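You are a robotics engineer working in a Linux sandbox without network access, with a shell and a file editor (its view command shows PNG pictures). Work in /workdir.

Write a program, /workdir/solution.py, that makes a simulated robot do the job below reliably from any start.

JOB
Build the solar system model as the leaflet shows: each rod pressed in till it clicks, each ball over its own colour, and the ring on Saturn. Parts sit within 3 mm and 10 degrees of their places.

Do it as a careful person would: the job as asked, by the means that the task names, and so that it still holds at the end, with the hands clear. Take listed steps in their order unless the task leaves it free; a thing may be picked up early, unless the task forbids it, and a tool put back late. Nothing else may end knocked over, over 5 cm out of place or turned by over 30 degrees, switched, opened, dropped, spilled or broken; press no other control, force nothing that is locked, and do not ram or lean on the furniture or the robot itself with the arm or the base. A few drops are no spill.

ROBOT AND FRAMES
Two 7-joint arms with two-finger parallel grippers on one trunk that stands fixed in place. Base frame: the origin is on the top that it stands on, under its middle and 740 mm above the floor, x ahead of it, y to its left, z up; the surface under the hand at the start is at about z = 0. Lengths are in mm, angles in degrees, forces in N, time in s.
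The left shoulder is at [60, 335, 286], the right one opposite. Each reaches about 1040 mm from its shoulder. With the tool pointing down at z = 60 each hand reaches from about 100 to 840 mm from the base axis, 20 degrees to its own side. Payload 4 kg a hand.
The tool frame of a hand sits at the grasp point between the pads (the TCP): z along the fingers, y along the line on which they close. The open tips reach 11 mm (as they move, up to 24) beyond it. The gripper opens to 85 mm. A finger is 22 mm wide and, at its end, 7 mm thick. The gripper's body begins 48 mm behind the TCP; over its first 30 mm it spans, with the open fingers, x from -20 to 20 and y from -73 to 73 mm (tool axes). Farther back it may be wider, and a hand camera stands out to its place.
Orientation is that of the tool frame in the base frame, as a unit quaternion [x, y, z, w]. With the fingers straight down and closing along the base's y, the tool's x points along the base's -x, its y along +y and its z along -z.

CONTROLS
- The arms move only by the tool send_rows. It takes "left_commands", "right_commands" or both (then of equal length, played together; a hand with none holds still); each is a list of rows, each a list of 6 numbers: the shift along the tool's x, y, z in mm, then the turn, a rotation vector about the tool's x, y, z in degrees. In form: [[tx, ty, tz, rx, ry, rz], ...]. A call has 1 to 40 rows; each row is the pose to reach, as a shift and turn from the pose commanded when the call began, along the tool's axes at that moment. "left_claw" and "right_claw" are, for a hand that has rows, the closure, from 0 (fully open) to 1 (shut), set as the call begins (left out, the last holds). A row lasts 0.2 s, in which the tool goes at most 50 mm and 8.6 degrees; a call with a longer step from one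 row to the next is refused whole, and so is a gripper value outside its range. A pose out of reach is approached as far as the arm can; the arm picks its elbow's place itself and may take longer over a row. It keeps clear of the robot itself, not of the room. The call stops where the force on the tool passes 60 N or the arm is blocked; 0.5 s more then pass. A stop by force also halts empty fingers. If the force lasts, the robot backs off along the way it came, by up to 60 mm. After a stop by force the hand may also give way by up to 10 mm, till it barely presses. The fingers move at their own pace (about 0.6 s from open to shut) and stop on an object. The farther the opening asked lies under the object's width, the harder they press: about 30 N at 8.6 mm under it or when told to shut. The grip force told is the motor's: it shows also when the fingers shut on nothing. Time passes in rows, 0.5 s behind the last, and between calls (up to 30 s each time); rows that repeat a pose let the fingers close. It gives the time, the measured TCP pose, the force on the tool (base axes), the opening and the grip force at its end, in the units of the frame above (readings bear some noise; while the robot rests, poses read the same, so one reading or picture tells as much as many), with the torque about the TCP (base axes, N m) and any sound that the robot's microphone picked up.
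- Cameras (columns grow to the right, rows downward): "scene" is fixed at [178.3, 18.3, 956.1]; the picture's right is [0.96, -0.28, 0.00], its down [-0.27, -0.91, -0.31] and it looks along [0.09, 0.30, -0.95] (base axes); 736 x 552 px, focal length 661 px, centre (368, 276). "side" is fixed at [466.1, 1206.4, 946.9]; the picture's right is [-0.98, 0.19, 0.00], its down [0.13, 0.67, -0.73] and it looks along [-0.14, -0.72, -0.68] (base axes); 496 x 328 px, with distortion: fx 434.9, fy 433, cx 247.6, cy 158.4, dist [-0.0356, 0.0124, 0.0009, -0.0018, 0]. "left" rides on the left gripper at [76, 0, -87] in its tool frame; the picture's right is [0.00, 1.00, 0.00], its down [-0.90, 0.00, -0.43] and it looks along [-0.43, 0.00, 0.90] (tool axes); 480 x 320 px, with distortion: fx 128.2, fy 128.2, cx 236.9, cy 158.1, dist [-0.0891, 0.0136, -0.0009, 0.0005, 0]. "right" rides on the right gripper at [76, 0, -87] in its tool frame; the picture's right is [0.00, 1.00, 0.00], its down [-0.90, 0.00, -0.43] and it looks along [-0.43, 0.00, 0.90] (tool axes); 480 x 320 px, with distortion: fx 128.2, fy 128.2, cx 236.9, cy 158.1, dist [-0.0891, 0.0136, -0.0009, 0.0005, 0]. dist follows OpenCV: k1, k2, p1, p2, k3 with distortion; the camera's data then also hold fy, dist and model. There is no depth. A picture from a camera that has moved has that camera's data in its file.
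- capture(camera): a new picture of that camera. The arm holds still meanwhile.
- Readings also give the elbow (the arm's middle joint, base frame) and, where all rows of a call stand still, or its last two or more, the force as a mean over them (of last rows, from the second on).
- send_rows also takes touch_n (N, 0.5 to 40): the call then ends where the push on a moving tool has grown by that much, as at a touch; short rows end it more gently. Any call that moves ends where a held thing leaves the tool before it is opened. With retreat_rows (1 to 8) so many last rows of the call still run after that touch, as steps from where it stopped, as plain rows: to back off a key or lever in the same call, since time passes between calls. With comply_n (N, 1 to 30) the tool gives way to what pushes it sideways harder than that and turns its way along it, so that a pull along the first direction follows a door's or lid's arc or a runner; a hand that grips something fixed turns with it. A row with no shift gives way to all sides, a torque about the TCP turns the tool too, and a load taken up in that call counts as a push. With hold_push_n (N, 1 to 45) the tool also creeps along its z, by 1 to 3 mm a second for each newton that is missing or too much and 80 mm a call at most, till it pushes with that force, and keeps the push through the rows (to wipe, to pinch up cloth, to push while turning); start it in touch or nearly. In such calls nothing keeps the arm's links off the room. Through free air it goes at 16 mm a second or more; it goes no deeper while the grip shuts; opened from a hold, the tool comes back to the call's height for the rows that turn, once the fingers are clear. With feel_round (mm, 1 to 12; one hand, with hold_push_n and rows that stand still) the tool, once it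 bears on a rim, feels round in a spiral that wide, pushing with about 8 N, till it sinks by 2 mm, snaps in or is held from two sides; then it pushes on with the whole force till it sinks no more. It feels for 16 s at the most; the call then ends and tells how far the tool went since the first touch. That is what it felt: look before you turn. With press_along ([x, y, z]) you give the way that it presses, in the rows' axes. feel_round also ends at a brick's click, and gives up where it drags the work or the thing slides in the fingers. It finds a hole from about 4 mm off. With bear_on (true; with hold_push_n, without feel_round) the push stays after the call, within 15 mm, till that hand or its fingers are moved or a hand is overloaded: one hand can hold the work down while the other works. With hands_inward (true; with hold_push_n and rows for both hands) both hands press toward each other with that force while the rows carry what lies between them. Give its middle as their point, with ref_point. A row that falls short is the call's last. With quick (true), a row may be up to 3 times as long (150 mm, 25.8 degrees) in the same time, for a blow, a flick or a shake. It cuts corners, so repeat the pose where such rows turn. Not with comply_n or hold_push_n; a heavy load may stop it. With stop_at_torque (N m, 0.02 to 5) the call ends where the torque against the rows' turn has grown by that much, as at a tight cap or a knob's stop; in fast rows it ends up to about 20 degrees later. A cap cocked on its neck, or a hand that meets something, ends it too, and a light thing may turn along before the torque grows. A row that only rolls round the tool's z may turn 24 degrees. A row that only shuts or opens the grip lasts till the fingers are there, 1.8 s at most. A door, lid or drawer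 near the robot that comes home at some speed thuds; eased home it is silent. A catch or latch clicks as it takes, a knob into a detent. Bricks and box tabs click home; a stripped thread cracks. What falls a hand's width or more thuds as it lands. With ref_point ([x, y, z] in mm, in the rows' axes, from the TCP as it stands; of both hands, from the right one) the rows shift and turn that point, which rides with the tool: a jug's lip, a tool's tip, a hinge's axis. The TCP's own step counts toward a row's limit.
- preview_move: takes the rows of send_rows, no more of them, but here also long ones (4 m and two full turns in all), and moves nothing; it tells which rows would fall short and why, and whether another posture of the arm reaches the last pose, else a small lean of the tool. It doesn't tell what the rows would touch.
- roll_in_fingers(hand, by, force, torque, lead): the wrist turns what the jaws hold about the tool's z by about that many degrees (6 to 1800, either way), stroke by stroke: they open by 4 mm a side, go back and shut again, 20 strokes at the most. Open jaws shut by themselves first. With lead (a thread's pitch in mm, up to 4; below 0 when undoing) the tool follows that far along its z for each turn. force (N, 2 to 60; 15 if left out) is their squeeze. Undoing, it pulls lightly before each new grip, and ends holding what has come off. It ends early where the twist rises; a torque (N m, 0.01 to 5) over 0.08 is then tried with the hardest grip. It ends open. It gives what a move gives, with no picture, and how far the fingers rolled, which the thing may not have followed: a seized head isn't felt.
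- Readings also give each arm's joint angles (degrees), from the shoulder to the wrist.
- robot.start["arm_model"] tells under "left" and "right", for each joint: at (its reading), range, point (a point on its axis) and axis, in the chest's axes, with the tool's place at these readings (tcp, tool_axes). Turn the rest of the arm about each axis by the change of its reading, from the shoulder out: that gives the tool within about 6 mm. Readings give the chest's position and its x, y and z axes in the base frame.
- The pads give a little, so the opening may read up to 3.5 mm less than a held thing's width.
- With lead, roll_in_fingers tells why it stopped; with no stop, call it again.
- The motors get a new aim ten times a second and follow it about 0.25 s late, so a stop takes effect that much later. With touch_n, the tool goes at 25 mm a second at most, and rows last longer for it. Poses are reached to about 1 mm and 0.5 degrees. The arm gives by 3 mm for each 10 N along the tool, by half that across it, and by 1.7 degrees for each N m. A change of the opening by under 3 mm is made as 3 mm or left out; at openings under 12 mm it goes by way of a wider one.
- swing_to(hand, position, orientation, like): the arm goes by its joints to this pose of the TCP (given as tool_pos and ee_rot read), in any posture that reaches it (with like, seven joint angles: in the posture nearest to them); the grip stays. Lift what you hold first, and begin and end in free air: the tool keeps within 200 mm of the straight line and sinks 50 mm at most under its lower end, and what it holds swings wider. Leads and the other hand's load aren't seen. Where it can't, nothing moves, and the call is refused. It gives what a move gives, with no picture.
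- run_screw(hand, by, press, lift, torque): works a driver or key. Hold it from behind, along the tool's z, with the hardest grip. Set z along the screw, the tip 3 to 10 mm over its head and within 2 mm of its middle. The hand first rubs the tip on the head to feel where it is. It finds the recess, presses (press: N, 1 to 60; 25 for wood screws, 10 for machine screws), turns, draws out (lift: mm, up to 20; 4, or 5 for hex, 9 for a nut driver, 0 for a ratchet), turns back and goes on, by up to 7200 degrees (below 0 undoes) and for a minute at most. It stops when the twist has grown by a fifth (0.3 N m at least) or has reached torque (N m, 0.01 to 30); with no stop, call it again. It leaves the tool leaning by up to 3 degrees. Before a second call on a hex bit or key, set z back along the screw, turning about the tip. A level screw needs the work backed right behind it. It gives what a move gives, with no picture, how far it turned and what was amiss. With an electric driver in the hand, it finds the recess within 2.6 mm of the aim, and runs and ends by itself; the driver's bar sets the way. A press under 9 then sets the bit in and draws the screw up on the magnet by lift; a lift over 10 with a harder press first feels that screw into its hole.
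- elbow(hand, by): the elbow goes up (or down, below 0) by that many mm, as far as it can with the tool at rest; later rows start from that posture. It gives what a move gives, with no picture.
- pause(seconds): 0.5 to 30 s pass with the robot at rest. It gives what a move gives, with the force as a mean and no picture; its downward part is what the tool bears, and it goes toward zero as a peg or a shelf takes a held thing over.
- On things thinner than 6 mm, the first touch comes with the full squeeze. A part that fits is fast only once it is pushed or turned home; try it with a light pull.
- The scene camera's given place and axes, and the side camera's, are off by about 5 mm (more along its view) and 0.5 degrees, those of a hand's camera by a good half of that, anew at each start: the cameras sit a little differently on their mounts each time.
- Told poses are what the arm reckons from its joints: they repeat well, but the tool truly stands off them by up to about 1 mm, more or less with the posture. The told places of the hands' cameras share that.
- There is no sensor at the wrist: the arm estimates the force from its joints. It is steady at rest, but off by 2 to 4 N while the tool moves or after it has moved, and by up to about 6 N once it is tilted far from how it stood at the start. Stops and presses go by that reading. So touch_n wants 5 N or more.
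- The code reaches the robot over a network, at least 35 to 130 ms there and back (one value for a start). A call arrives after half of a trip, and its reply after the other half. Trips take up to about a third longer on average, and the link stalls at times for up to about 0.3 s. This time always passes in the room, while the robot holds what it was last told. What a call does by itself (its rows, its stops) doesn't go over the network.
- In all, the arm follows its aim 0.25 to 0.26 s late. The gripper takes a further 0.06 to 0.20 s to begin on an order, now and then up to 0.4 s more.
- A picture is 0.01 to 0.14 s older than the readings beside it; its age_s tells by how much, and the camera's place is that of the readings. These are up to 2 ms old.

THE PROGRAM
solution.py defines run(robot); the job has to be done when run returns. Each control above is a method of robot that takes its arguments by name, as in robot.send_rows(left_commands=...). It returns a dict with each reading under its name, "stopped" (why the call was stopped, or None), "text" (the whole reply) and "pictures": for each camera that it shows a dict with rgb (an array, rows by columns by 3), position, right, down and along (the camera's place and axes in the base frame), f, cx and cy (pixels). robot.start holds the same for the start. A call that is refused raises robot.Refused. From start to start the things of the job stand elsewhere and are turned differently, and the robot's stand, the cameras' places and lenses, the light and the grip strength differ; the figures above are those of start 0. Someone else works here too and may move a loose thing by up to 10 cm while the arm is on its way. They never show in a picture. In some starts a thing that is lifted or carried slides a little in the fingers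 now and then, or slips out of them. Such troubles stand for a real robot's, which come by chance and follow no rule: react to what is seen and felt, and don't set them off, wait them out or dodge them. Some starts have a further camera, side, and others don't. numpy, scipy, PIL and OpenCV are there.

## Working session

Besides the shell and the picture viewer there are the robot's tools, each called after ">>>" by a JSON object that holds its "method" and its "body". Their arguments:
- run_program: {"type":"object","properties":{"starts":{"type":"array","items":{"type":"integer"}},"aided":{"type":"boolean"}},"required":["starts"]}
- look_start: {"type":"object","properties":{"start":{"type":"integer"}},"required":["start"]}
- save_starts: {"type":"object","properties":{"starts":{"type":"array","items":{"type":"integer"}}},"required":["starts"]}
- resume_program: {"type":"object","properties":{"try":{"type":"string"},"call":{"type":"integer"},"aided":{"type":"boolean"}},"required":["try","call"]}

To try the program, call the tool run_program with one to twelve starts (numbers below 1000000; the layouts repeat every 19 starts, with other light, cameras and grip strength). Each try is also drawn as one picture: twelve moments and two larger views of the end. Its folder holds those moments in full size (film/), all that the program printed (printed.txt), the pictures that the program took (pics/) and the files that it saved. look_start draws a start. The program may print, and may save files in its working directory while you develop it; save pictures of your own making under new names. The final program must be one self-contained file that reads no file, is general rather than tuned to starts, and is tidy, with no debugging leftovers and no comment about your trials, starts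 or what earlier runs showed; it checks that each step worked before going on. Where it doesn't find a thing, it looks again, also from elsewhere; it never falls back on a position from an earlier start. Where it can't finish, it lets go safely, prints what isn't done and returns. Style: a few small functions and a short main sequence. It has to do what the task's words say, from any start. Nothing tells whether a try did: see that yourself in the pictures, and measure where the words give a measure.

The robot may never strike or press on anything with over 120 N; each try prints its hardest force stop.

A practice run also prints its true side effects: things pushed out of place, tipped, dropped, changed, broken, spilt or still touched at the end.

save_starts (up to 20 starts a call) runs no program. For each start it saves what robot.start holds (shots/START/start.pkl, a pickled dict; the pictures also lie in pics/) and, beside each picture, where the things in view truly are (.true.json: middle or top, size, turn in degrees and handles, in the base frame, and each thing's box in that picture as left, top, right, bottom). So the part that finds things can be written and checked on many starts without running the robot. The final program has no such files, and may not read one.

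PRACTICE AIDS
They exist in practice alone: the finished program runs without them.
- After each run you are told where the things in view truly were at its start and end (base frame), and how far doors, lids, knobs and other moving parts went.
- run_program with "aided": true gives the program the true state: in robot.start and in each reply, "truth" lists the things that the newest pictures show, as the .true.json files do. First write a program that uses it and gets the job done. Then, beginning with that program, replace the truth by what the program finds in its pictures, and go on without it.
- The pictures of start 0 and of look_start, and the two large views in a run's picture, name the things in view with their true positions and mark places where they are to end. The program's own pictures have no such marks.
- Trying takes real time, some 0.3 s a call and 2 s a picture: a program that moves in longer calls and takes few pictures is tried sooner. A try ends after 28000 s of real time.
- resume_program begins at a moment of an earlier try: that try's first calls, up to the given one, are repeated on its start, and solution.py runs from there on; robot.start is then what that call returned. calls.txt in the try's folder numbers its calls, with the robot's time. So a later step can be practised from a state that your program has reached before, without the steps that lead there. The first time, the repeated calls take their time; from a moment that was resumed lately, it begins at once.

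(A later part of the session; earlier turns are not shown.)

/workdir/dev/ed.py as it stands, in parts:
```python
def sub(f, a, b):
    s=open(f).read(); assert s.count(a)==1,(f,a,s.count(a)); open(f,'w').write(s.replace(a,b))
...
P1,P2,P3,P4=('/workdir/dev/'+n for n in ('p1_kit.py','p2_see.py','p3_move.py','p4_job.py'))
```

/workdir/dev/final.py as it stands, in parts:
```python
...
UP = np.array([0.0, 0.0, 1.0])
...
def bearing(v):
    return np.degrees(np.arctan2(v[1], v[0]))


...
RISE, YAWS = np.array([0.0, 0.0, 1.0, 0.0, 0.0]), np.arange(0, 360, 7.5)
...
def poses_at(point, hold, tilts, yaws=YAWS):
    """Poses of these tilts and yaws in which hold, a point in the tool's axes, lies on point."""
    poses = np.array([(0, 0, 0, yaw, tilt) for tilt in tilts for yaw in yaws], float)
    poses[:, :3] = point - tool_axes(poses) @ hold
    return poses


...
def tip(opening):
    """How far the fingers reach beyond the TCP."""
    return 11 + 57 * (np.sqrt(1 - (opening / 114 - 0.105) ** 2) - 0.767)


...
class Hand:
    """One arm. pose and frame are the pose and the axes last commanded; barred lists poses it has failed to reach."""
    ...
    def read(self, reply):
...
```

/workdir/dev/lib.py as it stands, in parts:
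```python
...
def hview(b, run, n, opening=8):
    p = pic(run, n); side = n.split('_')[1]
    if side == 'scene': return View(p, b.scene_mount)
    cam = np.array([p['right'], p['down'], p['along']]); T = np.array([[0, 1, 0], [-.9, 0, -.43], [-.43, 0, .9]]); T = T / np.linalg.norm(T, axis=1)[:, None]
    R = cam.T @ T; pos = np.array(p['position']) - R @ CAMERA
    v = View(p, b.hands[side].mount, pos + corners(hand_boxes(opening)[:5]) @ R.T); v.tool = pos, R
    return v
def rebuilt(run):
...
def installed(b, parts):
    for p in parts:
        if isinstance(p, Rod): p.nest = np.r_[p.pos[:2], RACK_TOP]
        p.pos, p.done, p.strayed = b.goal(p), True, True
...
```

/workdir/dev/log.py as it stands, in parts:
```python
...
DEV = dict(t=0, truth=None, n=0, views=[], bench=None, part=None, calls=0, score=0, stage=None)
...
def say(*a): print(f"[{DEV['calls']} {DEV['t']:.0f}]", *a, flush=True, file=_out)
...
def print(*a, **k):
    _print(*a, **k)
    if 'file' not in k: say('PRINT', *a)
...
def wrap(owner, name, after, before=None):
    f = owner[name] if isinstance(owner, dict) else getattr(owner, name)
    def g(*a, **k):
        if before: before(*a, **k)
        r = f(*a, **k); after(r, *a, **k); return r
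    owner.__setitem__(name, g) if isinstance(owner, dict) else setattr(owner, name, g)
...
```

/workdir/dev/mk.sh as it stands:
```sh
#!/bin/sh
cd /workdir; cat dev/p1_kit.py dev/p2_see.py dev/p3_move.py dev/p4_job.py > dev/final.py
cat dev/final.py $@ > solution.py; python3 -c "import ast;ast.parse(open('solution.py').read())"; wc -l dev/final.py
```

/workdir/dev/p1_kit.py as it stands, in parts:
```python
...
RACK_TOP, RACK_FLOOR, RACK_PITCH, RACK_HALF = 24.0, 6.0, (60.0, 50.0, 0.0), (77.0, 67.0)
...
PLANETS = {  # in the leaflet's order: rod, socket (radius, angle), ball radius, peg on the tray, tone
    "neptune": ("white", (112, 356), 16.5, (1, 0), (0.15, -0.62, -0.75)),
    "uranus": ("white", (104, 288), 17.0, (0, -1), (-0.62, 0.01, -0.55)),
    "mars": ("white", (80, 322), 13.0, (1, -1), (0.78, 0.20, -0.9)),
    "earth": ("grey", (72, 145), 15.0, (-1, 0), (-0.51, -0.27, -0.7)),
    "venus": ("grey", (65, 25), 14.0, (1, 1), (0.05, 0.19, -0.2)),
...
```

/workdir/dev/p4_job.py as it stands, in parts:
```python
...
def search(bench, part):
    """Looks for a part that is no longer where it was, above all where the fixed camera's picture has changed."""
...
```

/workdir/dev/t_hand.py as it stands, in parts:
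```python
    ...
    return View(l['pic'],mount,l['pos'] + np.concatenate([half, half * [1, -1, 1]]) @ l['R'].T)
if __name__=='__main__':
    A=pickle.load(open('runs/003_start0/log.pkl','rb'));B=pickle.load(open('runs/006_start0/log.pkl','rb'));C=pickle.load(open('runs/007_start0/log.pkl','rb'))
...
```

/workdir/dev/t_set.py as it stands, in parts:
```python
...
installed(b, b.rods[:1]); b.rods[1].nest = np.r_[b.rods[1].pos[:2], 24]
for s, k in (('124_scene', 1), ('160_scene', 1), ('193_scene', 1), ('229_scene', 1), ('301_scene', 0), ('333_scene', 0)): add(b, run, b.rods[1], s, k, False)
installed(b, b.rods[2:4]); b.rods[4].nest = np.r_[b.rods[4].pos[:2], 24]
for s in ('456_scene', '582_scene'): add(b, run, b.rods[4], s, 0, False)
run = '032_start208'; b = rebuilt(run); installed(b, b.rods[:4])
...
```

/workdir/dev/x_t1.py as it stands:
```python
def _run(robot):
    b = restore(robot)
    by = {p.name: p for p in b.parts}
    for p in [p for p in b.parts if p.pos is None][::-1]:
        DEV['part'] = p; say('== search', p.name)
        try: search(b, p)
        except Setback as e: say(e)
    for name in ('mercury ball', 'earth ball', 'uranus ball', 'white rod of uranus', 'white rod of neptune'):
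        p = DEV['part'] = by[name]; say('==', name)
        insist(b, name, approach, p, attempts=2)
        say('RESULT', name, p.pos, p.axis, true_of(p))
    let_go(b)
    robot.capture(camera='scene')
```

```bash
cd /workdir; sed -n 381,714p dev/p4_job.py
```

```text
    if hand.stopped:
        tips = [(0, side * (hand.opening / 2 + 4), tip(hand.opening) + 4) for side in (-1, 1)]
        bench.felt = np.r_[bench.felt[-2:], np.insert(hand.pos + tips @ hand.axes.T, 3, 3, 1)]
        part.pos = None if part.strayed else part.pos
        raise Setback("the fingers met something on the way down")
    hand.move(pose, step=2)


def nudges(bench, part):
    """The ways to push the part aside with shut fingertips, each as cost, hand, pose behind the part, and shift."""
    spheres, body = bench.crowd(part.pos, part), part.spheres()
    ways = heading(bearing(part.axis) + np.array([0, 180]) if part.lying else YAWS[::4])
    for way, length in itertools.product(ways, (30, 55, 80)):
        track = np.linspace(0, length, 6)[:, None] * way
        apart = np.linalg.norm(body[:, None, :3] + track[:, None, None] - spheres[:, :3], axis=-1)
        room = (apart - spheres[:, 3] - body[:, 3:]).min((1, 2))
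        if room.min() > min(room[0], 0) - 1.5 and on_table(part.pos + track, 20)[-1]:
            behind = part.pos - (15 + (part.foot if part.lying else part.width / 2)) * way
            behind[2] = bench.floor(np.array([behind, part.pos])).max() + 2.5
            poses = np.concatenate([poses_at(behind + aside * np.cross(UP, way), tip(0) * UP, [0], bearing(way) + YAWS[::12])
                                    for aside in (0, -3, 3, -6, 6)])
            for hand in bench.hands.values():
                cost = np.max([hand.rate(poses + np.r_[shift, 0, 0], 0, spheres, 8) for shift in track], 0)
                if cost.min() < 8:
                    yield cost.min() + length / 50, hand, poses[cost.argmin()], (length + 5) * way


def nudge(bench, part):
    """Pushes a part that lies where no hand can grip it to where one can."""
    def frees(option):
        part.pos = bench.resting(part, start + option[3][None])[0]
        plan, part.pos = plan_turn(bench, part, list(bench.hands.values())), start
        return plan

    start, loose = part.pos, abs(part.pos[2] - bench.resting(part, part.pos[None])[0, 2]) < 6
    choice = next(filter(frees, sorted(nudges(bench, part), key=lambda option: option[0])), None) if loose else None
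    if choice is None:
        part.pos = None
        raise Setback("no hand can get at it")
    _, hand, pose, shift = choice
    bench.use(hand).grip(0)
    reach_down(bench, hand, part, pose)
    part.pos, bench.felt = None, bench.felt[:0]
    hand.push(shift, step=4, touch_n=10)
    hand.push(-4 * unit(shift), step=4)
    hand.rise(45)


def take(bench, hand, part, grasp, final_tilt):
    """Grips the part, notes how it sits in the hand, and lifts it."""
    reach_down(bench, hand, part, grasp)
    hand.grip(0)
    if not 0.75 * part.width < hand.opening < part.width + 2:
        part.rule_out(part.pos)
        raise Setback("the fingers did not close on it")
    if isinstance(part, Rod):
        if part.nest is None and part.upright and abs(part.pos[2] - part.foot - RACK_FLOOR) < 3:
            part.nest = np.r_[part.pos[:2], RACK_TOP]
        if part.lost and part.axis @ hand.axes[:, 2] > 0:
            part.axis = -part.axis
    hand.load = Load(part, hand, final_tilt)
    for each in bench.hands.values():
        each.clicked = False
    part.pos, part.axis, part.strayed, part.ruled_out, bench.felt = None, UP, True, [], bench.felt[:0]
    hand.push(12 * UP, step=4, touch_n=22)
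    if hand.stopped:
        hand.grip(open_for(part))
        raise Setback("it does not come loose")
    hand.rise(18)


def plan_seat(bench, hand):
    """The pose that would set the held part in its place; None if the hand cannot."""
    load, part = hand.load, hand.load.part
    others = bench.obstacles(*(other for other in bench.parts if other.planet == part.planet))
    seat, cost = best_pose(hand, poses_at(bench.goal(part), load.middle, [load.tilt]), open_for(part), others)
    can_stand = abs(load.axis[1]) < 0.1 and LOWEST_TILT - SPARE_TILT - 2 < load.tilt < HIGHEST_TILT + SPARE_TILT + 2
    return seat if cost < 8 and can_stand else None


def carry(bench, hand, part):
    """Brings the held part over its place, as the hand's camera sees that; gives the pose that would seat it."""
    checked = False
    for _ in range(5):
        goal, seat = bench.goal(part), plan_seat(bench, hand)
        if seat is None:
            raise Setback("its place is out of reach")
        bench.use(hand).travel(seat + (part.entry + 40) * RISE, bench.obstacles())
        view = hand.look()
        slid = 0 if isinstance(part, Rod) else slide(view, hand)
        view.hide([(*hand.pos + hand.axes @ hand.load.middle, part.width / 2)])
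        disc = disc_in(view, bench.disc)
        if disc is not None:
            bench.set_disc(disc)
        elif not checked:
            checked = True
            find_disc(bench)
            continue
        shift = bench.goal(part) - goal
        if np.linalg.norm(shift) < 5:
            return seat + np.r_[shift - slid, 0, 0]
    raise Setback("the disc does not stay put")


def slide(view, hand):
    """How far to the side the held part is seen from where it is thought to be."""
    part = copy.copy(hand.load.part)
    part.pos = expected = hand.pos + hand.axes @ hand.load.middle
    return (fit_part([view], part, [2, 2, 1]) > 0.4) * (part.pos - expected) * [1, 1, 0]


def next_try(part, misses):
    """Where the hole most likely is, given the places (x, y, height) at which the part was stopped."""
    holes = grid(around(np.zeros(2), 8), 0, 0.2).reshape(-1, 3)[:, :2]
    away = np.linalg.norm(holes[:, None] - misses[:, :2], axis=-1)
    tops = misses[:, 2] + np.maximum(part.funnel - away, 0)
    top = np.median(tops, 1)
    cost = 1.5 * np.log1p(((tops - top[:, None]) / 0.35) ** 2).sum(1) + np.log1p(((top - part.entry) / 0.6) ** 2)
    cost += 2 * np.log1p((holes ** 2).sum(1) / 1.5 ** 2) + 3 * np.exp(-(away / part.capture) ** 4).sum(1)
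    return holes[cost.argmin()]


def lower_in(hand, part, seat):
    """Lowers the part till it touches; where that is too early, tries again a little to one side."""
    misses, above = np.zeros((0, 3)), part.entry + 4
    hand.push(seat[:3] + above * UP - hand.pose[:3], step=4, touch_n=6)
    if hand.stopped:
        above = hand.pos[2] - seat[2] + 5
    for _ in range(14):
        aim = seat[:3] + np.r_[next_try(part, misses) if len(misses) else (0, 0), above]
        if len(misses) or hand.stopped:
            hand.push((aim[2] - hand.pose[2]) * UP, step=4)
            hand.move(aim, step=8)
        hand.push(-(above + 4) * UP, touch_n=5.5)
        if hand.stopped and 3 < hand.pos[2] - seat[2] < part.entry - 3.5:
            hand.push((seat[2] - 1 - hand.pose[2]) * UP, touch_n=9)
        if hand.pos[2] - seat[2] < part.entry - part.catch:
            return True
        misses = np.r_[misses, [hand.pos - seat[:3]]]
        above = max(misses[:, 2].max(), part.entry) + 3
    hand.push(40 * UP, step=8)
    return False


def press_home(bench, hand, rod):
    """Presses on the rod's top with shut fingers, harder step by step, till it clicks; tells whether it has."""
    top, spheres = bench.goal(rod) + rod.foot * UP, bench.obstacles(rod)
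    poses = poses_at(top, [0, 0, tip(0)], (0, -5, -10, -15, -20, -25))
    cost = hand.rate(poses, 0, spheres, lifts=[-15, 0, 20]) + np.abs(poses[:, 4]) / 15
    cost += np.linalg.norm(tool_axes(poses) - hand.axes, axis=(1, 2)) / 5
    pose = poses[cost.argmin()]
    hand.rise(max(pose[2] + 14 - hand.pose[2], 0), 15)
    hand.grip(0)
    hand.travel(pose + 10 * RISE, spheres)
    idle, fingers = hand.force[2], hand.axes[:, 2]
    down = unit(-UP - fingers[2] * fingers)
    hand.push(-10 * UP, step=2)
    for _ in range(12):
        if hand.clicked or hand.stopped or hand.force[2] - idle > 50 or hand.pos[2] < pose[2] - 8:
            break
        hand.push(2.5 * down, step=1.3)
    clicked = any(each.clicked for each in bench.hands.values())
    at_bottom = hand.force[2] - idle > 50 and abs(hand.pos[2] - pose[2]) < 2
    hand.push(pose[:3] + 12 * UP - hand.pose[:3], step=6)
    if not (clicked or at_bottom):
        rod.pos = None
        raise Setback("it did not go home")
    return clicked


def confirm(bench, hand, part, drop):
    """Backs off and looks whether the part, let go at drop above its place, sits there."""
    hand.rise(45, 15)
    if fit_part([hand.look()], part, [0.7, 0.7, np.clip(drop, 0.7, 3)]) < 0.3 or not bench.in_place(part):
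        part.pos = bench.goal(part)
        raise Setback("it does not seem to sit right")


def resting_places(bench, part, height):
    """Places for the part's middle, with their costs: emptied rack holes, where it stays put, and the free table."""
    spots = grid(around(bench.disc, 300), 0, 40).reshape(-1, 3)
    spots = spots[on_table(spots, 80) & (bench.floor(spots) == 0)]
    spots = spots[outside(spots, bench.crowd(spots[0])[:, [0, 1, 3]] + [0, 0, part.foot + 15])]
    nests = bench.nests()[:0] if part.lying or part is bench.ring else bench.nests()
    nests = nests[outside(nests, bench.known()[:, [0, 1, 3]] + [0, 0, part.width / 2 + 8])]
    sunk = part.entry if isinstance(part, Rod) else 0
    return [*((3, spot + height * UP) for spot in spots), *((0, nest + (height - sunk) * UP) for nest in nests)]


def regrasp_cost(hand, part, spot, ways, spheres):
    """For each direction of the part's axis, how hard it is to take it at the spot so that it can be turned up."""
    costs = []
    for tilt, turn in (LOWEST_TILT, 0), (HIGHEST_TILT, 180):
        poses = poses_at(spot, hold_for(part, part.width / 2, tilt)[0], [tilt], bearing(ways.T) + turn)
        poses[:, :3] += part.handle * ways
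        costs.append(hand.rate(poses, open_for(part), spheres, 10, [0, 45]))
    return np.min(costs, 0).clip(0, 6)


def plan_rest(bench, hand):
    """The pose for setting the held part down: at the tilt meant for that, at a smaller one, or back where it was."""
    load, part = hand.load, hand.load.part
    for tilt in np.multiply(load.resting_tilt, (1, 0.6, 0)):
        axes, options = tool_axes(np.array([0, 0, 0, 0, tilt])), []
        part.axis, fingers = axes @ load.axis, (corners(hand_boxes(part.width)[:1]) - load.middle) @ axes[2]
        for extra, spot in resting_places(bench, part, max(1 - fingers.min(), -np.min(part.underside(), 0)[2])):
            poses, spheres = poses_at(spot, load.middle, [tilt], YAWS[::2]), bench.crowd(spot)
            cost = hand.rate(poses, open_for(part), spheres, lifts=[0, 40])
            later = 0 if part.upright else regrasp_cost(hand, part, spot, tool_axes(poses) @ load.axis, spheres)
            options += zip((cost + later + extra)[cost < 6], poses[cost < 6])
        if options:
            return cheapest(options)[1]
    return load.taken_at


def put_down(bench, hand):
    """Sets the held part down gently, for a new grip."""
    load, part, pose = hand.load, hand.load.part, plan_rest(bench, hand)
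    bench.use(hand).travel(pose + 40 * RISE, bench.crowd(np.zeros(3)))
    if isinstance(part, Rod) and bench.floor((pose[:3] + hand.frame @ load.middle)[None]) > 0:
        if not lower_in(hand, part, pose):
            hand.give_up(pose, "no rack hole was felt")
    else:
        hand.push(-29 * UP, step=4, touch_n=6)
        if not hand.stopped:
            hand.push(-20 * UP, step=1, touch_n=5)
    part.pos, part.axis = hand.pos + hand.axes @ load.middle, hand.axes @ load.axis
    part.axis = UP if part.upright else part.axis
    hand.grip(open_for(part))
    hand.rise(45)


def let_go(bench):
    """Leaves both hands empty and clear of everything."""
    for hand in bench.hands.values():
        if hand.pos[2] < 200:
            if not hand.load:
                hand.grip(hand.opening + 8)
            hand.rise(45)
        if hand.load:
            put_down(bench, hand)
    bench.park(*bench.hands.values())


def fetch(bench, part):
    """Takes the part unless it is in its place, and gives the hand. A fallen one is turned up, if need be in goes."""
    for _ in range(5):
        if part.pos is None:
            find_disc(bench)
            search(bench, part)
        if part.strayed and (isinstance(part, Rod) or not bench.in_place(part)):
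            examine(bench, part)
        plan = plan_grasp(bench, part, list(bench.hands.values()))
        if plan is None:
            nudge(bench, part)
            continue
        hand, grasp, _ = plan
        bench.use(hand).grip(open_for(part))
        if not part.lying:
            measure(bench, hand, part, grasp)
            plan = plan_grasp(bench, part, [hand])
        if bench.in_place(part):
            return hand
        if plan is not None:
            take(bench, hand, part, *plan[1:])
            if plan_seat(bench, hand) is not None:
                return hand
            put_down(bench, hand)
    raise Setback("it could not be taken upright")


def place(bench, hand, part):
    """Sets the held part in its place and lets go."""
    seat = carry(bench, hand, part)
    if not lower_in(hand, part, seat):
        if isinstance(part, Ball):  # it is to be set down turned, so that its hole shows
            part.lost, hand.load.resting_tilt = True, LOWEST_TILT if hand.load.tilt > 7 else HIGHEST_TILT
        raise Setback("it does not go in")
    hand.grip(open_for(part))
    part.pos = bench.goal(part)
    if not isinstance(part, Rod):
        confirm(bench, hand, part, hand.pos[2] - seat[2])


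def install(bench, part):
    """One step of the leaflet."""
    hand = fetch(bench, part)
    if hand.load:
        place(bench, hand, part)
    if isinstance(part, Rod) and not press_home(bench, hand, part) and part.lost:
        part.axis, part.lost = -UP, False
        raise Setback("it did not click, so it is tried the other way up")
    part.done = True


def review(bench):
    """Marks the balls and the ring as not done where the fixed camera does not see them in their places."""
    find_disc(bench)
    view = next(bench.overviews())
    for part in (*bench.balls, bench.ring):
        if part.done and likeness(view, part, grid(around(part.pos, 6), part.pos[2], 1).reshape(-1, 3)).max() < 0.3:
            part.done = False


def insist(bench, name, step, *arguments, attempts=8):
    """Does a step, and begins it anew after a setback; tells whether it worked in the end."""
    for attempt in range(attempts):
        try:
            if attempt:
                let_go(bench)
            step(bench, *arguments)
            return True
        except (Setback, bench.robot.Refused) as setback:
            print(f"{name}: {setback}")
    return False


def build(bench):
    """Installs the parts in the leaflet's order, each once those under it are there."""
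    for index, part in enumerate(bench.parts):
        if not part.done and all(other.done for other in bench.parts[:index] if other.planet == part.planet):
            if not insist(bench, part.name, install, part):
                insist(bench, part.name, let_go)


def run(robot):
    bench = Bench(robot)
    if insist(bench, "getting ready", get_ready):
        for _ in range(2):
            build(bench)
            insist(bench, "looking it over", review, attempts=2)
    insist(bench, "clearing the hands", let_go)
    missing = [part.name for part in bench.parts if not part.done]
    print("Not done: " + ", ".join(missing) if missing else "The model is built.")
```

```bash
cd /workdir; cat dev/ed.py; cat dev/log.py; cat dev/lib.py; cat dev/x_slip.py; cat dev/resume.py; cat dev/t_dry.py; awk 'length>120{print FILENAME": "FNR": "length}' dev/p*.py
```

```text
def sub(f, a, b):
    s=open(f).read(); assert s.count(a)==1,(f,a,s.count(a)); open(f,'w').write(s.replace(a,b))
def between(f, a, b, new):
    s=open(f).read(); i=s.index(a); j=s.index(b,i); open(f,'w').write(s[:i]+new+s[j:])
P1,P2,P3,P4=('/workdir/dev/'+n for n in ('p1_kit.py','p2_see.py','p3_move.py','p4_job.py'))


# ======================= development logging (not part of the final program)
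import pickle, time, traceback, functools
np.set_printoptions(precision=1, suppress=True, linewidth=200)
DEV = dict(t=0, truth=None, n=0, views=[], bench=None, part=None, calls=0, score=0, stage=None)
_out = open('trace.txt', 'w')
def say(*a): print(f"[{DEV['calls']} {DEV['t']:.0f}]", *a, flush=True, file=_out)
_print = print
def print(*a, **k):
    _print(*a, **k)
    if 'file' not in k: say('PRINT', *a)
def true_of(part, near=None):
    T = DEV['truth'] or []
    key = 'planet ring' if part.name == 'ring' else {'white': 'short rod', 'grey': 'medium rod', 'black': 'long rod'}[part.name.split()[0]] if isinstance(part, Rod) else part.name
    c = [t for t in T if t['name'] == key]
    near = part.pos if near is None else near
    if not c or near is None: return None
    t = min(c, key=lambda t: np.linalg.norm(np.array(t['centre']) - near))
    return (np.array(t['centre']) - near, t['tilt']) if np.linalg.norm(np.array(t['centre']) - near) < 40 or not isinstance(part, Rod) else None
def record(cam, h=None):
    b = DEV['bench']
    DEV['views'].append(dict(call=DEV['calls'], hand=cam, pos=h and h.pos, R=h and h.axes, opening=h and h.opening, mount=(h.mount if h else b.scene_mount).copy(), pic=DEV['pic'], truth=DEV['truth'],
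        part=DEV['part'] and DEV['part'].name, stage=DEV.get('stage'), disc=b.disc, rack=b.rack, tray=b.tray, stand=b.stand, hold=h and h.load and (h.load.middle, h.load.tilt), parts={p.name: (p.pos, p.axis, p.done) for p in b.parts}, mounts={k: x.mount.copy() for k, x in b.hands.items()}, scene_mount=b.scene_mount.copy(), nests=[r.nest for r in b.rods], leaflet=b.leaflet))
class Spy:
    def __init__(s, robot): s.r = robot; s.start = robot.start; s.Refused = robot.Refused
    def __getattr__(s, name):
        def call(**kw):
            if DEV['calls'] >= DEV.get('cap', 1500): raise RuntimeError('call cap')
            r = getattr(s.r, name)(**kw); DEV['calls'] += 1
            DEV['t'] = r.get('t', DEV['t'])
            if name == 'elbow': say('   ELBOW', kw, r[kw['hand'] + '_joint angles'])
            if name == 'capture':
                DEV['truth'] = r.get('truth'); DEV['pic'] = r['pictures'][kw['camera']]
                if kw['camera'] == 'scene': record('scene')
            extra = [l for l in r['text'].split('\n') if l and not l.startswith(('left_', 'right_', 'chest', 't:', 'left joints', 'right joints', 'truth', 'stops so far')) and 'force on the tool changed' not in l]
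            if extra and name != 'capture': say('   !', ' | '.join(e[:160] for e in extra))
            return r
        return call
def wrap(owner, name, after, before=None):
    f = owner[name] if isinstance(owner, dict) else getattr(owner, name)
    def g(*a, **k):
        if before: before(*a, **k)
        r = f(*a, **k); after(r, *a, **k); return r
    owner.__setitem__(name, g) if isinstance(owner, dict) else setattr(owner, name, g)
G = globals()
nop = lambda *a, **k: None
wrap(Hand, 'look', lambda v, h: record(h.side, h))
wrap(Bench, '__init__', lambda r, b, *a: DEV.update(bench=b))
def stage(name): return lambda *a, **k: DEV.update(stage=name)
wrap(G, 'calibrate', lambda r, *a: say('calib', np.round(r[0], 2).tolist(), r[1], f'{r[2]:.2f}', len(a[0])))
wrap(G, 'spot', lambda r, b, v, p, *a, **k: (DEV.update(score=r), DEV['stage'] == 'search' and say(f'   search {r:.2f}', p.pos, p.axis.round(2).tolist(), true_of(p))))
wrap(G, 'fit_part', lambda r, v, p, *a: say(f'   fit {len(v)}v score {DEV["score"]:.2f} sup {r:.2f}', p.pos, '' if p.upright else p.axis.round(2).tolist(), 'moved', p.pos - DEV['rough'], 'true', true_of(p)), lambda v, p, *a: DEV.update(rough=p.pos.copy()))
wrap(G, 'fit_disc', lambda r, v, rough, *a, **k: DEV.get('stage') in ('carry', 'install') and say('   disc', None if r is None else (r[:4] - rough[:4]).round(1)))
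wrap(G, 'get_ready', lambda r, b: say('ready', b.scene_mount[:3], b.leaflet, {p.name[:3]: true_of(p) and true_of(p)[0][:2].round().tolist() for p in b.parts[8:]}))
wrap(G, 'install', nop, lambda b, p: (DEV.update(part=p, stage='install'), say('==', p.name)))
wrap(G, 'spot_hole', lambda r, v, p: say(f'   hole {len(v)}v dark {r[1]:.2f} tilt {np.degrees(np.arccos(-r[0][2])):.0f}', (-r[0]).round(2).tolist(), 'believed', p.axis.round(2).tolist(), 'true', true_of(p)))
wrap(G, 'plan_turn', lambda r, *a: say('   turn', r[0].side, r[1], r[2].round()))
wrap(G, 'put_down', lambda r, b, h: say('   put', h.pose, DEV['part'].pos, DEV['part'].axis.round(2).tolist()))
for _n in ('examine', 'measure', 'search', 'confirm', 'let_go', 'put_down'): wrap(G, _n, nop, stage(_n))
wrap(G, 'take', lambda r, b, h, *a: say('   took', h.side, h.pose, 'open', h.opening, 'hold', h.load.middle, f'{h.load.tilt:.1f}'), stage('take'))
wrap(G, 'carry', lambda r, *a: say('   seat', r), stage('carry'))
def _push(r, h, shift, *a, **k):
    if DEV.get('stage') == 'lower' and 'touch_n' in k and (h.stopped or k.get('step') != 4):
        d = h.pos - DEV['seat'][:3]; DEV['hops'].append(f"({d[0]:.1f},{d[1]:.1f}){d[2]:.1f}{'' if h.stopped else 'n'}")
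    if DEV.get('stage') == 'press': DEV['hops'].append(f"{h.pos[2] - DEV['seat'][2]:.1f}/{h.force[2]:.0f}")
wrap(Hand, 'push', _push)
wrap(G, 'lower_in', nop, lambda h, p, s, *a: DEV.update(stage='lower', hops=[], seat=s))
_li = lower_in
def lower_in(*a):
    try: return _li(*a)
    finally: say('   hops', *DEV['hops']); DEV['stage'] = 'after'
_ph = press_home
def press_home(b, h, rod):
    DEV.update(stage='press', hops=[], seat=b.goal(rod) + (rod.foot + tip(0)) * UP)
    try: return _ph(b, h, rod)
    finally: say('   press', h.pose[3:], *DEV['hops']); DEV['stage'] = 'after'
wrap(G, 'review', lambda r, b: say('review', [p.name for p in b.parts if not p.done]), lambda b: DEV.update(stage='review'))
wrap(G, 'likeness', lambda r, v, p, c: DEV['stage'] == 'review' and say('   like', p.name, f'{r.max():.2f}'))
wrap(Hand, 'route', lambda r, h, g, s, ra: len(r) > 2 and say("   via" + " REFUSED" * ra, h.side, *r))
_run = run
def run(robot):
    t0 = time.time()
    try: _run(Spy(robot))
    except Exception: print(traceback.format_exc())
    finally:
        pickle.dump(DEV['views'], open('log.pkl', 'wb')); print('end', f'{time.time() - t0:.0f} s real, cpu {time.process_time():.0f}')
import sys,pickle,json,glob,time,os
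exec(''.join(open(f'/workdir/dev/{f}.py').read() for f in ('p1_kit','p2_see','p3_move','p4_job')))
np.set_printoptions(precision=1,suppress=True,linewidth=200)
def log(run): return pickle.load(open(glob.glob(f'/workdir/runs/{run:03d}_*/log.pkl')[0],'rb'))
def mk(l,blind=True):
    return View(l['pic'],l['mount'],l['pos']+corners(hand_boxes(l['opening'])[:5])@l['R'].T if blind else ())
def truth(l,name): return [t for t in l['truth'] or [] if t['name']==name]
def crop(l,centre,half=30,scale=7,pts=(),text=''):
    v=mk(l,False); c=np.int32(v.project(np.array(centre,float))); im=np.array(l['pic']['rgb'])[...,:3]
    im=cv2.copyMakeBorder(im,300,300,300,300,cv2.BORDER_CONSTANT); x,y=np.clip(c,-200,600)+300
    im=cv2.resize(im[y-half:y+half,x-half:x+half],None,fx=scale,fy=scale,interpolation=cv2.INTER_CUBIC)
    for P,col in zip(pts,[(255,0,0),(0,255,0),(0,128,255)]):
        for u in (v.project(P)-c+half+.5)*scale: cv2.circle(im,tuple(np.int32(u).tolist()),1,col,-1)
    cv2.putText(im,text or str(l['call']),(3,14),0,.5,(255,0,255),1)
    return im
def sheet(ims,cols,path='/workdir/tmp/m1.png'):
    ims=list(ims); ims+=[np.zeros_like(ims[0])]*(-len(ims)%cols)
    cv2.imwrite(path,np.vstack([np.hstack(ims[i:i+cols]) for i in range(0,len(ims),cols)])[...,::-1])
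def L(r): return pickle.load(open(f'/workdir/runs/{r}/log.pkl','rb'))
class R0: start=pickle.load(open('/workdir/shots/0/start.pkl','rb'))
def bench_at(l):
    b=Bench(R0); b.disc,b.rack,b.tray,b.stand=l['disc'],l['rack'],l['tray'],l['stand']
    b.leaflet=l.get('leaflet')
    for p in b.parts: p.pos,p.axis,p.done=l['parts'][p.name]
    return b,next((p for p in b.parts if p.name==l['part']),None)
def mk(l,blind=True):
    return View(l['pic'],l['mount'],l['pos']+corners(hand_boxes(l['opening'])[:5])@l['R'].T if blind and l['hand']!='scene' else ())
def pic(run, name):
    p = json.load(open(f'/workdir/runs/{run}/pics/{name}.json')); p['rgb'] = cv2.imread(f'/workdir/runs/{run}/pics/{name}.png')[..., ::-1]
    return p
def names(run): return sorted((f.split('/')[-1][:-4] for f in glob.glob(f'/workdir/runs/{run}/pics/*.png')), key=lambda n: int(n.split('_')[0]))
def hview(b, run, n, opening=8):
    p = pic(run, n); side = n.split('_')[1]
    if side == 'scene': return View(p, b.scene_mount)
    cam = np.array([p['right'], p['down'], p['along']]); T = np.array([[0, 1, 0], [-.9, 0, -.43], [-.43, 0, .9]]); T = T / np.linalg.norm(T, axis=1)[:, None]
    R = cam.T @ T; pos = np.array(p['position']) - R @ CAMERA
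    v = View(p, b.hands[side].mount, pos + corners(hand_boxes(opening)[:5]) @ R.T); v.tool = pos, R
    return v
def rebuilt(run):
    f = f'/workdir/tmp/{run}.pkl'; ns = names(run)[4:]; b = Bench(R0); sc = [n for n in ns if 'scene' in n]
    if not os.path.exists(f):
        b.set_disc(disc_in(hview(b, run, sc[0])))
        for side in b.hands:
            vs = [hview(b, run, n, 85) for n in ns[2:12] if side in n]; ds = [fit_disc(v, spot_disc(v, around(b.disc, 130))) for v in vs]
            b.hands[side].mount, d, _ = calibrate(*zip(*[(v, d) for v, d in zip(vs, ds) if d is not None])); b.set_disc(d)
        view = hview(b, run, sc[2]); seen = disc_in(view); on_top = view.eye + (seen[:3] - view.eye) * (DISC_TOP - view.eye[2]) / (seen[2] - view.eye[2])
        b.scene_mount[:3] += view.axes @ (b.disc[:3] - on_top); view = hview(b, run, sc[3]); b.leaflet = spot_leaflet(view); find_parts(b, view)
        pickle.dump((b.disc, b.rack, b.tray, b.stand, b.leaflet, b.scene_mount, [h.mount for h in b.hands.values()], [p.pos for p in b.parts]), open(f, 'wb'))
    b.disc, b.rack, b.tray, b.stand, b.leaflet, b.scene_mount, ms, ps = pickle.load(open(f, 'rb'))
    for h, m in zip(b.hands.values(), ms): h.mount = m
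    for p, x in zip(b.parts, ps): p.pos = x
    b.first_view = hview(b, run, sc[3]); b.first_view.hide(b.known())
    return b
def installed(b, parts):
    for p in parts:
        if isinstance(p, Rod): p.nest = np.r_[p.pos[:2], RACK_TOP]
        p.pos, p.done, p.strayed = b.goal(p), True, True
def after(run, n, k): ns = names(run); return ns[ns.index(n) + 1:][:k]

RNG = {}
_carry = carry
def carry(bench, hand, part):
    rng = RNG.setdefault('r', np.random.default_rng(int(abs(bench.robot.start['left_tool_pos'][0]) * 10) + SEED))
    if RNG.setdefault(part.name, 0) == 0 and WANT(part) and rng.random() < CHANCE:
        frac = rng.uniform(0.0, 1.0)
        start, goal = hand.pos + hand.axes @ hand.load.middle, bench.goal(part)
        at = start + frac * (goal - start); at[2] = max(start[2], goal[2] + part.entry) + rng.uniform(15, 60)
        way = unit((goal - start) * [1, 1, 0])
        pose = best_pose(hand, poses_at(at - 30 * way, hand.load.middle, [hand.load.tilt]), 60, bench.obstacles())[0]
        hand.travel(pose, bench.obstacles())
        hand.load = None
        hand.push(50 * way, step=14, **{f'{hand.side}_claw': max(0.0, 1 - open_for(part) / 85)})
        RNG[part.name] = 1
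        say('DROP', part.name, at)
        raise Setback('practice drop')
    RNG[part.name] = 1
    return _carry(bench, hand, part)
# usage: resume.py RUN CALL [names of parts to do, in order] -> dev/x_res.py
import sys, base64
exec(open('/workdir/dev/lib.py').read())
run, call, order = sys.argv[1], int(sys.argv[2]), sys.argv[3:]
ls = [l for l in L(run) if l['call'] <= call]
for r, c in zip(order[::2], order[1::2]): ls += [l for l in L(r) if l['call'] <= int(c)]
last = ls[-1]
first = [l for l in ls if l['hand'] == 'scene' and l['part'] is None][-1]
after = next(l for l in ls if l['part'])
mounts = last.get('mounts') or {h: next((l['mount'] for l in ls[::-1] if l['hand'] == h), np.zeros(6)) for h in ('left', 'right')}
def pp(v): return (v[0], v[1], v[2]) if len(v) == 3 else (v[0], UP, v[1])
pic = dict(first['pic']); png = base64.b64encode(cv2.imencode('.png', np.array(pic.pop('rgb')))[1]).decode()
def lit(x):
    if isinstance(x, np.ndarray): return f'np.array({x.tolist()})'
    if isinstance(x, dict): return '{' + ', '.join(f'{k!r}: {lit(v)}' for k, v in x.items()) + '}'
    if isinstance(x, (tuple, list)): return '[' + ', '.join(map(lit, x)) + ']'
    return repr(x.item() if isinstance(x, np.generic) else x)
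S = dict(nests=last["nests"], leaflet=last["leaflet"], disc=last['disc'], rack=last['rack'], tray=last['tray'], stand=last['stand'], scene_mount=first['mount'], mounts=mounts, pic=pic,
         parts={k: pp(v) for k, v in last['parts'].items()}, first={k: pp(v) for k, v in after['parts'].items()})
open('/workdir/dev/x_res.py', 'w').write(f'''
S = {lit(S)}
PNG = {png!r}
def restore(robot):
    import base64
    b = Bench(robot)
    b.disc, b.rack, b.tray, b.stand, b.scene_mount = (S[k] for k in ('disc', 'rack', 'tray', 'stand', 'scene_mount'))
    for k, h in b.hands.items(): h.mount = S['mounts'][k]
    b.first_view = View(dict(S['pic'], rgb=cv2.imdecode(np.frombuffer(base64.b64decode(PNG), np.uint8), cv2.IMREAD_UNCHANGED)), b.scene_mount)
    b.leaflet = spot_leaflet(b.first_view)
    for p in b.parts: p.pos, p.axis, p.done = S['first'][p.name]
    b.first_view.hide(b.known())
    for p in b.parts: p.pos, p.axis, p.done = S['parts'][p.name]
    for r, n in zip(b.rods, S["nests"]): r.nest = n
    
    return b
''')
print({k: (v[0] if v[0] is None else v[0].round().tolist(), v[2]) for k, v in S['parts'].items()})
# dry run of all moves on saved starts, without the simulator
import sys,pickle,json,glob,time
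exec(open('dev/final.py').read())
np.set_printoptions(precision=0,suppress=True,linewidth=200)
G=globals(); CUR={}
def swing(h,goal):
    P,A,Q=h.sweep(h.pose,goal,48); b=CUR['b']; sp=CUR['sp']; loose=sp[len(ROBOT_BODY):] if len(sp)>len(ROBOT_BODY) else ROBOT_BODY
    global BOUNDS; B=BOUNDS; BOUNDS=np.array([[0,0,-1,500.]])
    gl=clearance(P,A,h.opening,loose,h.load); gb=clearance(P,A,h.opening,ROBOT_BODY,h.load); BOUNDS=B
    gw=clearance(P,A,h.opening,np.array([[9e3,0,0,1]]),None)
    if gl.min()<12 or gb.min()<2 or gw.min()<5: CUR['out'].append(f"   {CUR['p']} {h.side[0]} {h.pose}->{goal} loose {gl.min():.0f}@{gl.argmin()} body {gb.min():.0f}@{gb.argmin()} bounds {gw.min():.0f}")
    CUR['n']+=1; setp(h,goal)
def setp(h,p): h.pose=p; h.pos=p[:3]; h.axes=h.frame=tool_axes(p); h.stopped=None; CUR['bend']=max(CUR['bend'],h.joints(p[None])[0,3])
def push(h,shift,step=1,**k): setp(h,h.pose+np.r_[shift,0,0])
def grip(h,o): h.load=None; h.opening=o if o else CUR['w']-.5
_route=Hand.route
def route(h,g,sp,ra):
    CUR['sp']=sp; r=_route(h,g,sp,ra); CUR['via']+=len(r)>2; return r
class V: hide=lambda *a:0
Hand.swing,Hand.push,Hand.grip,Hand.look,Hand.route=swing,push,grip,lambda h:V(),route
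locate=lambda *a:None; disc_in=lambda v,g:g; slide=lambda *a:0; fit_part=lambda *a:1
def lower_in(h,p,s): setp(h,s); return True
_ph=press_home
def press_home(b,h,r): h.clicked=True; CUR['w']=.5; return _ph(b,h,r)
_pd=plan_direct
def plan_direct(b,p,hs):
    r=_pd(b,p,hs)
    if r is None: CUR['out'].append(f'   NO PLAN {p.name}')
    elif len(hs)>1 and isinstance(p,Ball): CUR['plans'].append(f"{p.name[:3]}:{r[0].side[0]}{r[1][4]:.0f}")
    return r
for i in (map(int,sys.argv[1:]) if sys.argv[1:] else range(19)):
    s=pickle.load(open(f'shots/{i}/start.pkl','rb')); T={t['name']:t for f in glob.glob(f'shots/{i}/pics/*.true.json') for t in json.load(open(f))['things']}
    class R: start=s
    b=Bench(R); t0=time.time(); CUR.update(b=b,out=[],n=0,via=0,bend=0,p='start',plans=[])
    d=T['orbit disc']; b.disc=np.r_[d['centre'][:2],24,d['yaw']]; b.rack=np.array([452.5,544.4,6,315]); b.tray=np.array([106,148,12,135.])
    for r,hole in zip(b.rods,placed(RACK_HOLES,b.rack)): r.pos=hole+r.foot*UP
    for p in b.parts[9:]: p.pos=np.array(T['planet ring' if p.name=='ring' else p.name]['centre'],float)
    b.stand=b.ring.pos; b.leaflet=spot_leaflet(View(s['pictures']['scene']))
    b.park(*b.hands.values())
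    for h in b.hands.values():
        poses, spheres = poses_at(b.disc[:3], [5, 0, 135], range(-20, 41, 10)), b.obstacles()
        poses=poses[h.rate(poses, h.opening, spheres, 45, [0]) < 0.8]; list(look_around(b, h, poses, spheres, tool_axes(poses).reshape(-1,9),5))
    b.park(*b.hands.values())
    for p in b.parts:
        CUR.update(p=p.name,w=p.width)
        try: install(b,p)
        except Setback as e: CUR['out'].append(f'   SETBACK {p.name} {e}'); break
    b.park(*b.hands.values())
    print(i,f"swings {CUR['n']} vias {CUR['via']} bend {CUR['bend']:.1f} {time.time()-t0:.0f}s",*CUR['plans']); print('\n'.join(CUR['out']),end='\n' if CUR['out'] else '',flush=True)
dev/p4_job.py: 400: 125
```

```bash
cd /workdir; cat > /tmp/e.py <<'EOF'
exec(open('dev/ed.py').read())
sub(P4, """            poses = np.concatenate([poses_at(behind + aside * np.cross(UP, way), tip(0) * UP, [0], bearing(way) + YAWS[::12])
                                    for aside in (0, -3, 3, -6, 6)])
""", """            points = behind + np.outer((0, -3, 3, -6, 6), np.cross(UP, way))
            poses = np.concatenate([poses_at(point, tip(0) * UP, [0], bearing(way) + YAWS[::12]) for point in points])
""")
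sub(P1, """known which way up it is.\"\"\"""", """known which way up it is. searched_in is the fixed camera's view in which it is being sought.\"\"\"""")
sub('dev/log.py', "wrap(G, 'plan_turn', lambda r, *a: say('   turn', r[0].side, r[1], r[2].round()))", "wrap(G, 'plan_turn', lambda r, *a: say('   turn', *(['None'] if r is None else (r[0].side, r[1], r[2].round()))))\nwrap(G, 'nudge', lambda r, *a: say('   nudged'), lambda b, p: (say('   NUDGE', p.pos, p.axis), DEV.update(stage='nudge')))")
sub('dev/t_dry.py', "Hand.swing,Hand.push,", "Hand.glide=swing\nHand.swing,Hand.push,")
EOF
python3 /tmp/e.py; sh dev/mk.sh dev/log.py; awk 'length>120{print FILENAME": "FNR": "length}' dev/p*.py; python3 -m pyflakes dev/final.py 2>&1 | head; time python3 dev/t_dry.py 2 18; cp dev/clean_032.py solution.py
```

```text
1460 dev/final.py
python3.13: No module named pyflakes
2 swings 124 vias 4 bend 140.6 24s nep:r40 ura:r30 mar:r35 ear:r18 ven:r30 mer:r30 sat:r25 jup:r30 sun:r35
   neptune ball r [ 49. 208.  98. 165.  40.]->[236. 247. 233.  30.  40.] loose 16@15 body 2@0 bounds 65
18 swings 123 vias 4 bend 140.2 24s nep:r35 ura:r30 mar:r40 ear:r18 ven:r35 mer:r30 sat:r30 jup:r30 sun:r35
   neptune ball r [ 48. 207.  69. 135.  35.]->[273. 241. 193.  22.  35.] loose 12@6 body 12@28 bounds 52
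real	0m48.463s
user	0m48.519s
sys	0m0.112s
```

```bash
cd /workdir; ls runs | tail -30; ls runs/032_start208 | head -20; cat runs/032_start208/printed.txt | head -60; ls runs/032_start208/pics | sort -n | awk '{printf "%s ", $1}' | sed 's/[0-9]*_[a-z]*.json //g' | cut -c1-2500
```

```text
025_start13
025_start14
025_start17
025_start18
026_start14
027_start14
028_start14
029_start14
030_start14
031_start101
031_start102
031_start103
031_start104
031_start105
031_start106
031_start107
031_start108
032_start205
032_start206
032_start207
032_start208
032_start209
032_start210
032_start211
032_start212
032_start213
032_start214
032_start215
032_start216
033_start211
calls.txt
film
film.png
pics
printed.txt
solution.py
grey rod of venus: it slipped out of the fingers
grey rod of venus: the fingers met something on the way down
grey rod of venus: the fingers met something on the way down
grey rod of venus: the fingers met something on the way down
grey rod of venus: the fingers met something on the way down
grey rod of venus: the fingers met something on the way down
grey rod of venus: the fingers met something on the way down
grey rod of venus: the fingers met something on the way down
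jupiter ball: it slipped out of the fingers
jupiter ball: it is nowhere to be seen
jupiter ball: it is nowhere to be seen
jupiter ball: it is nowhere to be seen
jupiter ball: it is nowhere to be seen
jupiter ball: it is nowhere to be seen
jupiter ball: it is nowhere to be seen
jupiter ball: it is nowhere to be seen
grey rod of venus: the fingers met something on the way down
grey rod of venus: the left hand did not get there (stopped in row 6 (left hand): the force on the tool passed its limit at 65 N (the readings are from after the stop); the commanded pose is now the measured one)
grey rod of venus: the left hand did not get there (out of reach)
grey rod of venus: the fingers met something on the way down
grey rod of venus: the fingers met something on the way down
grey rod of venus: it is not where it was thought to be
grey rod of venus: the fingers met something on the way down
grey rod of venus: the fingers met something on the way down
jupiter ball: it is not where it was thought to be
jupiter ball: it is not where it was thought to be
jupiter ball: it is not where it was thought to be
jupiter ball: it is not where it was thought to be
jupiter ball: it is nowhere to be seen
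jupiter ball: it is not where it was thought to be
jupiter ball: it is not where it was thought to be
jupiter ball: it is not where it was thought to be
Not done: grey rod of venus, venus ball, jupiter ball
000_left.png 000_right.png 000_scene.png 000_side.png 005_scene.png 006_scene.png 009_left.png 011_left.png 014_left.png 017_left.png 019_left.png 024_right.png 026_right.png 029_right.png 031_right.png 034_right.png 037_scene.png 038_scene.png 042_left.png 047_left.png 050_left.png 062_left.png 079_left.png 081_left.png 085_left.png 096_left.png 121_left.png 124_left.png 127_left.png 140_left.png 155_left.png 159_left.png 163_left.png 176_left.png 200_left.png 204_left.png 207_left.png 220_scene.png 221_scene.png 223_left.png 226_left.png 231_left.png 235_left.png 239_left.png 244_left.png 255_scene.png 256_scene.png 258_left.png 262_left.png 266_left.png 270_left.png 274_left.png 279_left.png 290_scene.png 291_scene.png 293_left.png 296_left.png 301_left.png 305_left.png 309_left.png 313_left.png 324_scene.png 325_scene.png 327_left.png 330_left.png 334_left.png 339_left.png 343_left.png 347_left.png 358_scene.png 359_scene.png 361_left.png 364_left.png 368_left.png 373_left.png 377_left.png 381_left.png 392_scene.png 393_scene.png 395_left.png 398_left.png 402_left.png 406_left.png 411_left.png 415_left.png 425_scene.png 426_scene.png 428_left.png 431_left.png 435_left.png 439_left.png 444_left.png 448_left.png 461_left.png 466_left.png 469_left.png 480_left.png 505_left.png 509_left.png 513_left.png 523_left.png 562_left.png 566_left.png 570_left.png 581_left.png 604_left.png 608_left.png 612_left.png 624_left.png 645_right.png 647_right.png 649_right.png 659_right.png 664_right.png 669_right.png 673_right.png 677_right.png 688_right.png 693_right.png 699_right.png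 701_right.png 704_right.png 713_right.png 718_right.png 723_right.png 726_right.png 729_right.png 741_right.png 746_right.png 750_right.png 752_right.png 754_right.png 764_right.png 769_right.png 774_right.png 776_right.png 789_right.png 794_right.png 799_right.png 801_right.png 803_right.png 817_scene.png 818_scene.png 820_right.png 822_right.png 825_left.png 827_left.png 829_scene.png 830_scene.png 832_right.png 834_right.png 837_left.png 839_left.png 841_scene.png 842_scene.png 844_right.png 846_right.png 849_left.png 851_left.png 853_scene.png 854_scene.png 856_right.png 858_right.png 861_left.png 863_left.png 865_scene.png 866_scene.png 868_right.png 870_right.png 873_left.png 875_left.png 877_scene.png 878_scene.png 880_right.png 882_right.png 885_left.png 887_left.png 889_scene.png 890_scene.png 892_right.png 894_right.png 897_left.png 899_left.png 904_right.png 907_right.png 910_righ
```

```bash
cd /workdir; cat runs/032_start211/printed.txt | cut -c1-150 | uniq -c; ls runs/032_start211/pics | grep scene.png | sort -n | tr '\n' ' '; cat > dev/t_srch.py <<'EOF'
exec(open('/workdir/dev/lib.py').read())
import resource
def trial(run, n, name, done, gone=()):
    b = rebuilt(run); P = {p.name: p for p in b.parts}; part = P[name]
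    installed(b, [p for p in b.parts if done(p) and p is not part and p.name not in gone])
    for g in gone: P[g].pos = None
    if isinstance(part, Rod): part.nest = np.r_[part.pos[:2], RACK_TOP]
    part.pos = None
    b.overviews = lambda: iter([hview(b, run, n)])
    t0 = time.time(); sp = spot; sc = []
    def spy(*a): r = sp(*a); sc.append(r); return r
    globals()['spot'] = spy
    try: search(b, part)
    except Setback as e: print(e)
    globals()['spot'] = sp
    print(run, n, name, np.round(sc, 2).tolist(), part.pos, part.axis.round(2).tolist(), f'{time.time() - t0:.1f}s', resource.getrusage(0).ru_maxrss // 1024, 'MB')
    return b, part
if __name__ == '__main__':
    order = list(PLANETS)
    b, p = trial('032_start208', '221_scene', 'grey rod of venus', lambda p: isinstance(p, Rod) and order.index(p.planet) < 4)
    b, p = trial('032_start208', '818_scene', 'jupiter ball', lambda p: isinstance(p, Rod) or isinstance(p, Ball) and order.index(p.planet) < 7 and p.planet != 'venus', ['grey rod of venus'])
    b, p = trial('032_start211', '124_scene', 'white rod of uranus', lambda p: isinstance(p, Rod) and order.index(p.planet) < 1)
    b, p = trial('032_start211', '456_scene', 'grey rod of venus', lambda p: isinstance(p, Rod) and order.index(p.planet) < 4, ['white rod of uranus'])
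EOF
python3 dev/t_srch.py
```

```text
      1 white rod of uranus: it slipped out of the fingers
      4 white rod of uranus: the fingers did not close on it
      1 white rod of uranus: it slipped out of the fingers
      2 white rod of uranus: the fingers did not close on it
      1 grey rod of venus: it slipped out of the fingers
      5 grey rod of venus: the fingers did not close on it
     10 grey rod of venus: there is no room to set it down
      2 white rod of uranus: the fingers did not close on it
      1 white rod of uranus: it is not where it was thought to be
      3 white rod of uranus: the fingers did not close on it
      1 white rod of uranus: the left hand did not get there (out of reach)
      1 white rod of uranus: the fingers met something on the way down
      1 grey rod of venus: the left hand did not get there (out of reach)
      1 grey rod of venus: the fingers met something on the way down
      2 grey rod of venus: the right hand did not get there (out of reach)
      1 grey rod of venus: the fingers did not close on it
      1 grey rod of venus: the left hand did not get there (stopped in row 4 (left hand): the force on the tool passed its limit at 64 N (the readings are fro
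      1 grey rod of venus: the left hand did not get there (stopped in row 4 (left hand): the force on the tool passed its limit at 63 N (the readings are fro
      1 grey rod of venus: the fingers did not close on it
      1 Not done: white rod of uranus, grey rod of venus, uranus ball, venus ball
000_scene.png 005_scene.png 006_scene.png 039_scene.png 040_scene.png 123_scene.png 124_scene.png 159_scene.png 160_scene.png 192_scene.png 193_scene.png 228_scene.png 229_scene.png 258_scene.png 259_scene.png 300_scene.png 301_scene.png 332_scene.png 333_scene.png 455_scene.png 456_scene.png 487_scene.png 488_scene.png 520_scene.png 521_scene.png 551_scene.png 552_scene.png 581_scene.png 582_scene.png 611_scene.png 612_scene.png 1003_scene.png 1004_scene.png 1005_scene.png 1006_scene.png 1038_scene.png 1039_scene.png 1072_scene.png 1073_scene.png 1098_scene.png 1099_scene.png 1133_scene.png 1134_scene.png 1168_scene.png 1169_scene.png 1204_scene.png 1205_scene.png 1266_scene.png 1267_scene.png 1329_scene.png 1330_scene.png 1397_scene.png 1398_scene.png 032_start208 221_scene grey rod of venus [0.64] [412. 450.  40.] [0.0, 0.0, 1.0] 8.9s 247 MB
032_start208 818_scene jupiter ball [0.8] [ 430.  -138.    22.2] [0.0, 0.0, 1.0] 0.3s 251 MB
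it is nowhere to be seen
032_start211 124_scene white rod of uranus [0.14] None [-0.57, 0.82, 0.0] 8.6s 321 MB
032_start211 456_scene grey rod of venus [0.77] [292. 276.  64.] [0.0, 0.0, 1.0] 10.2s 342 MB
```

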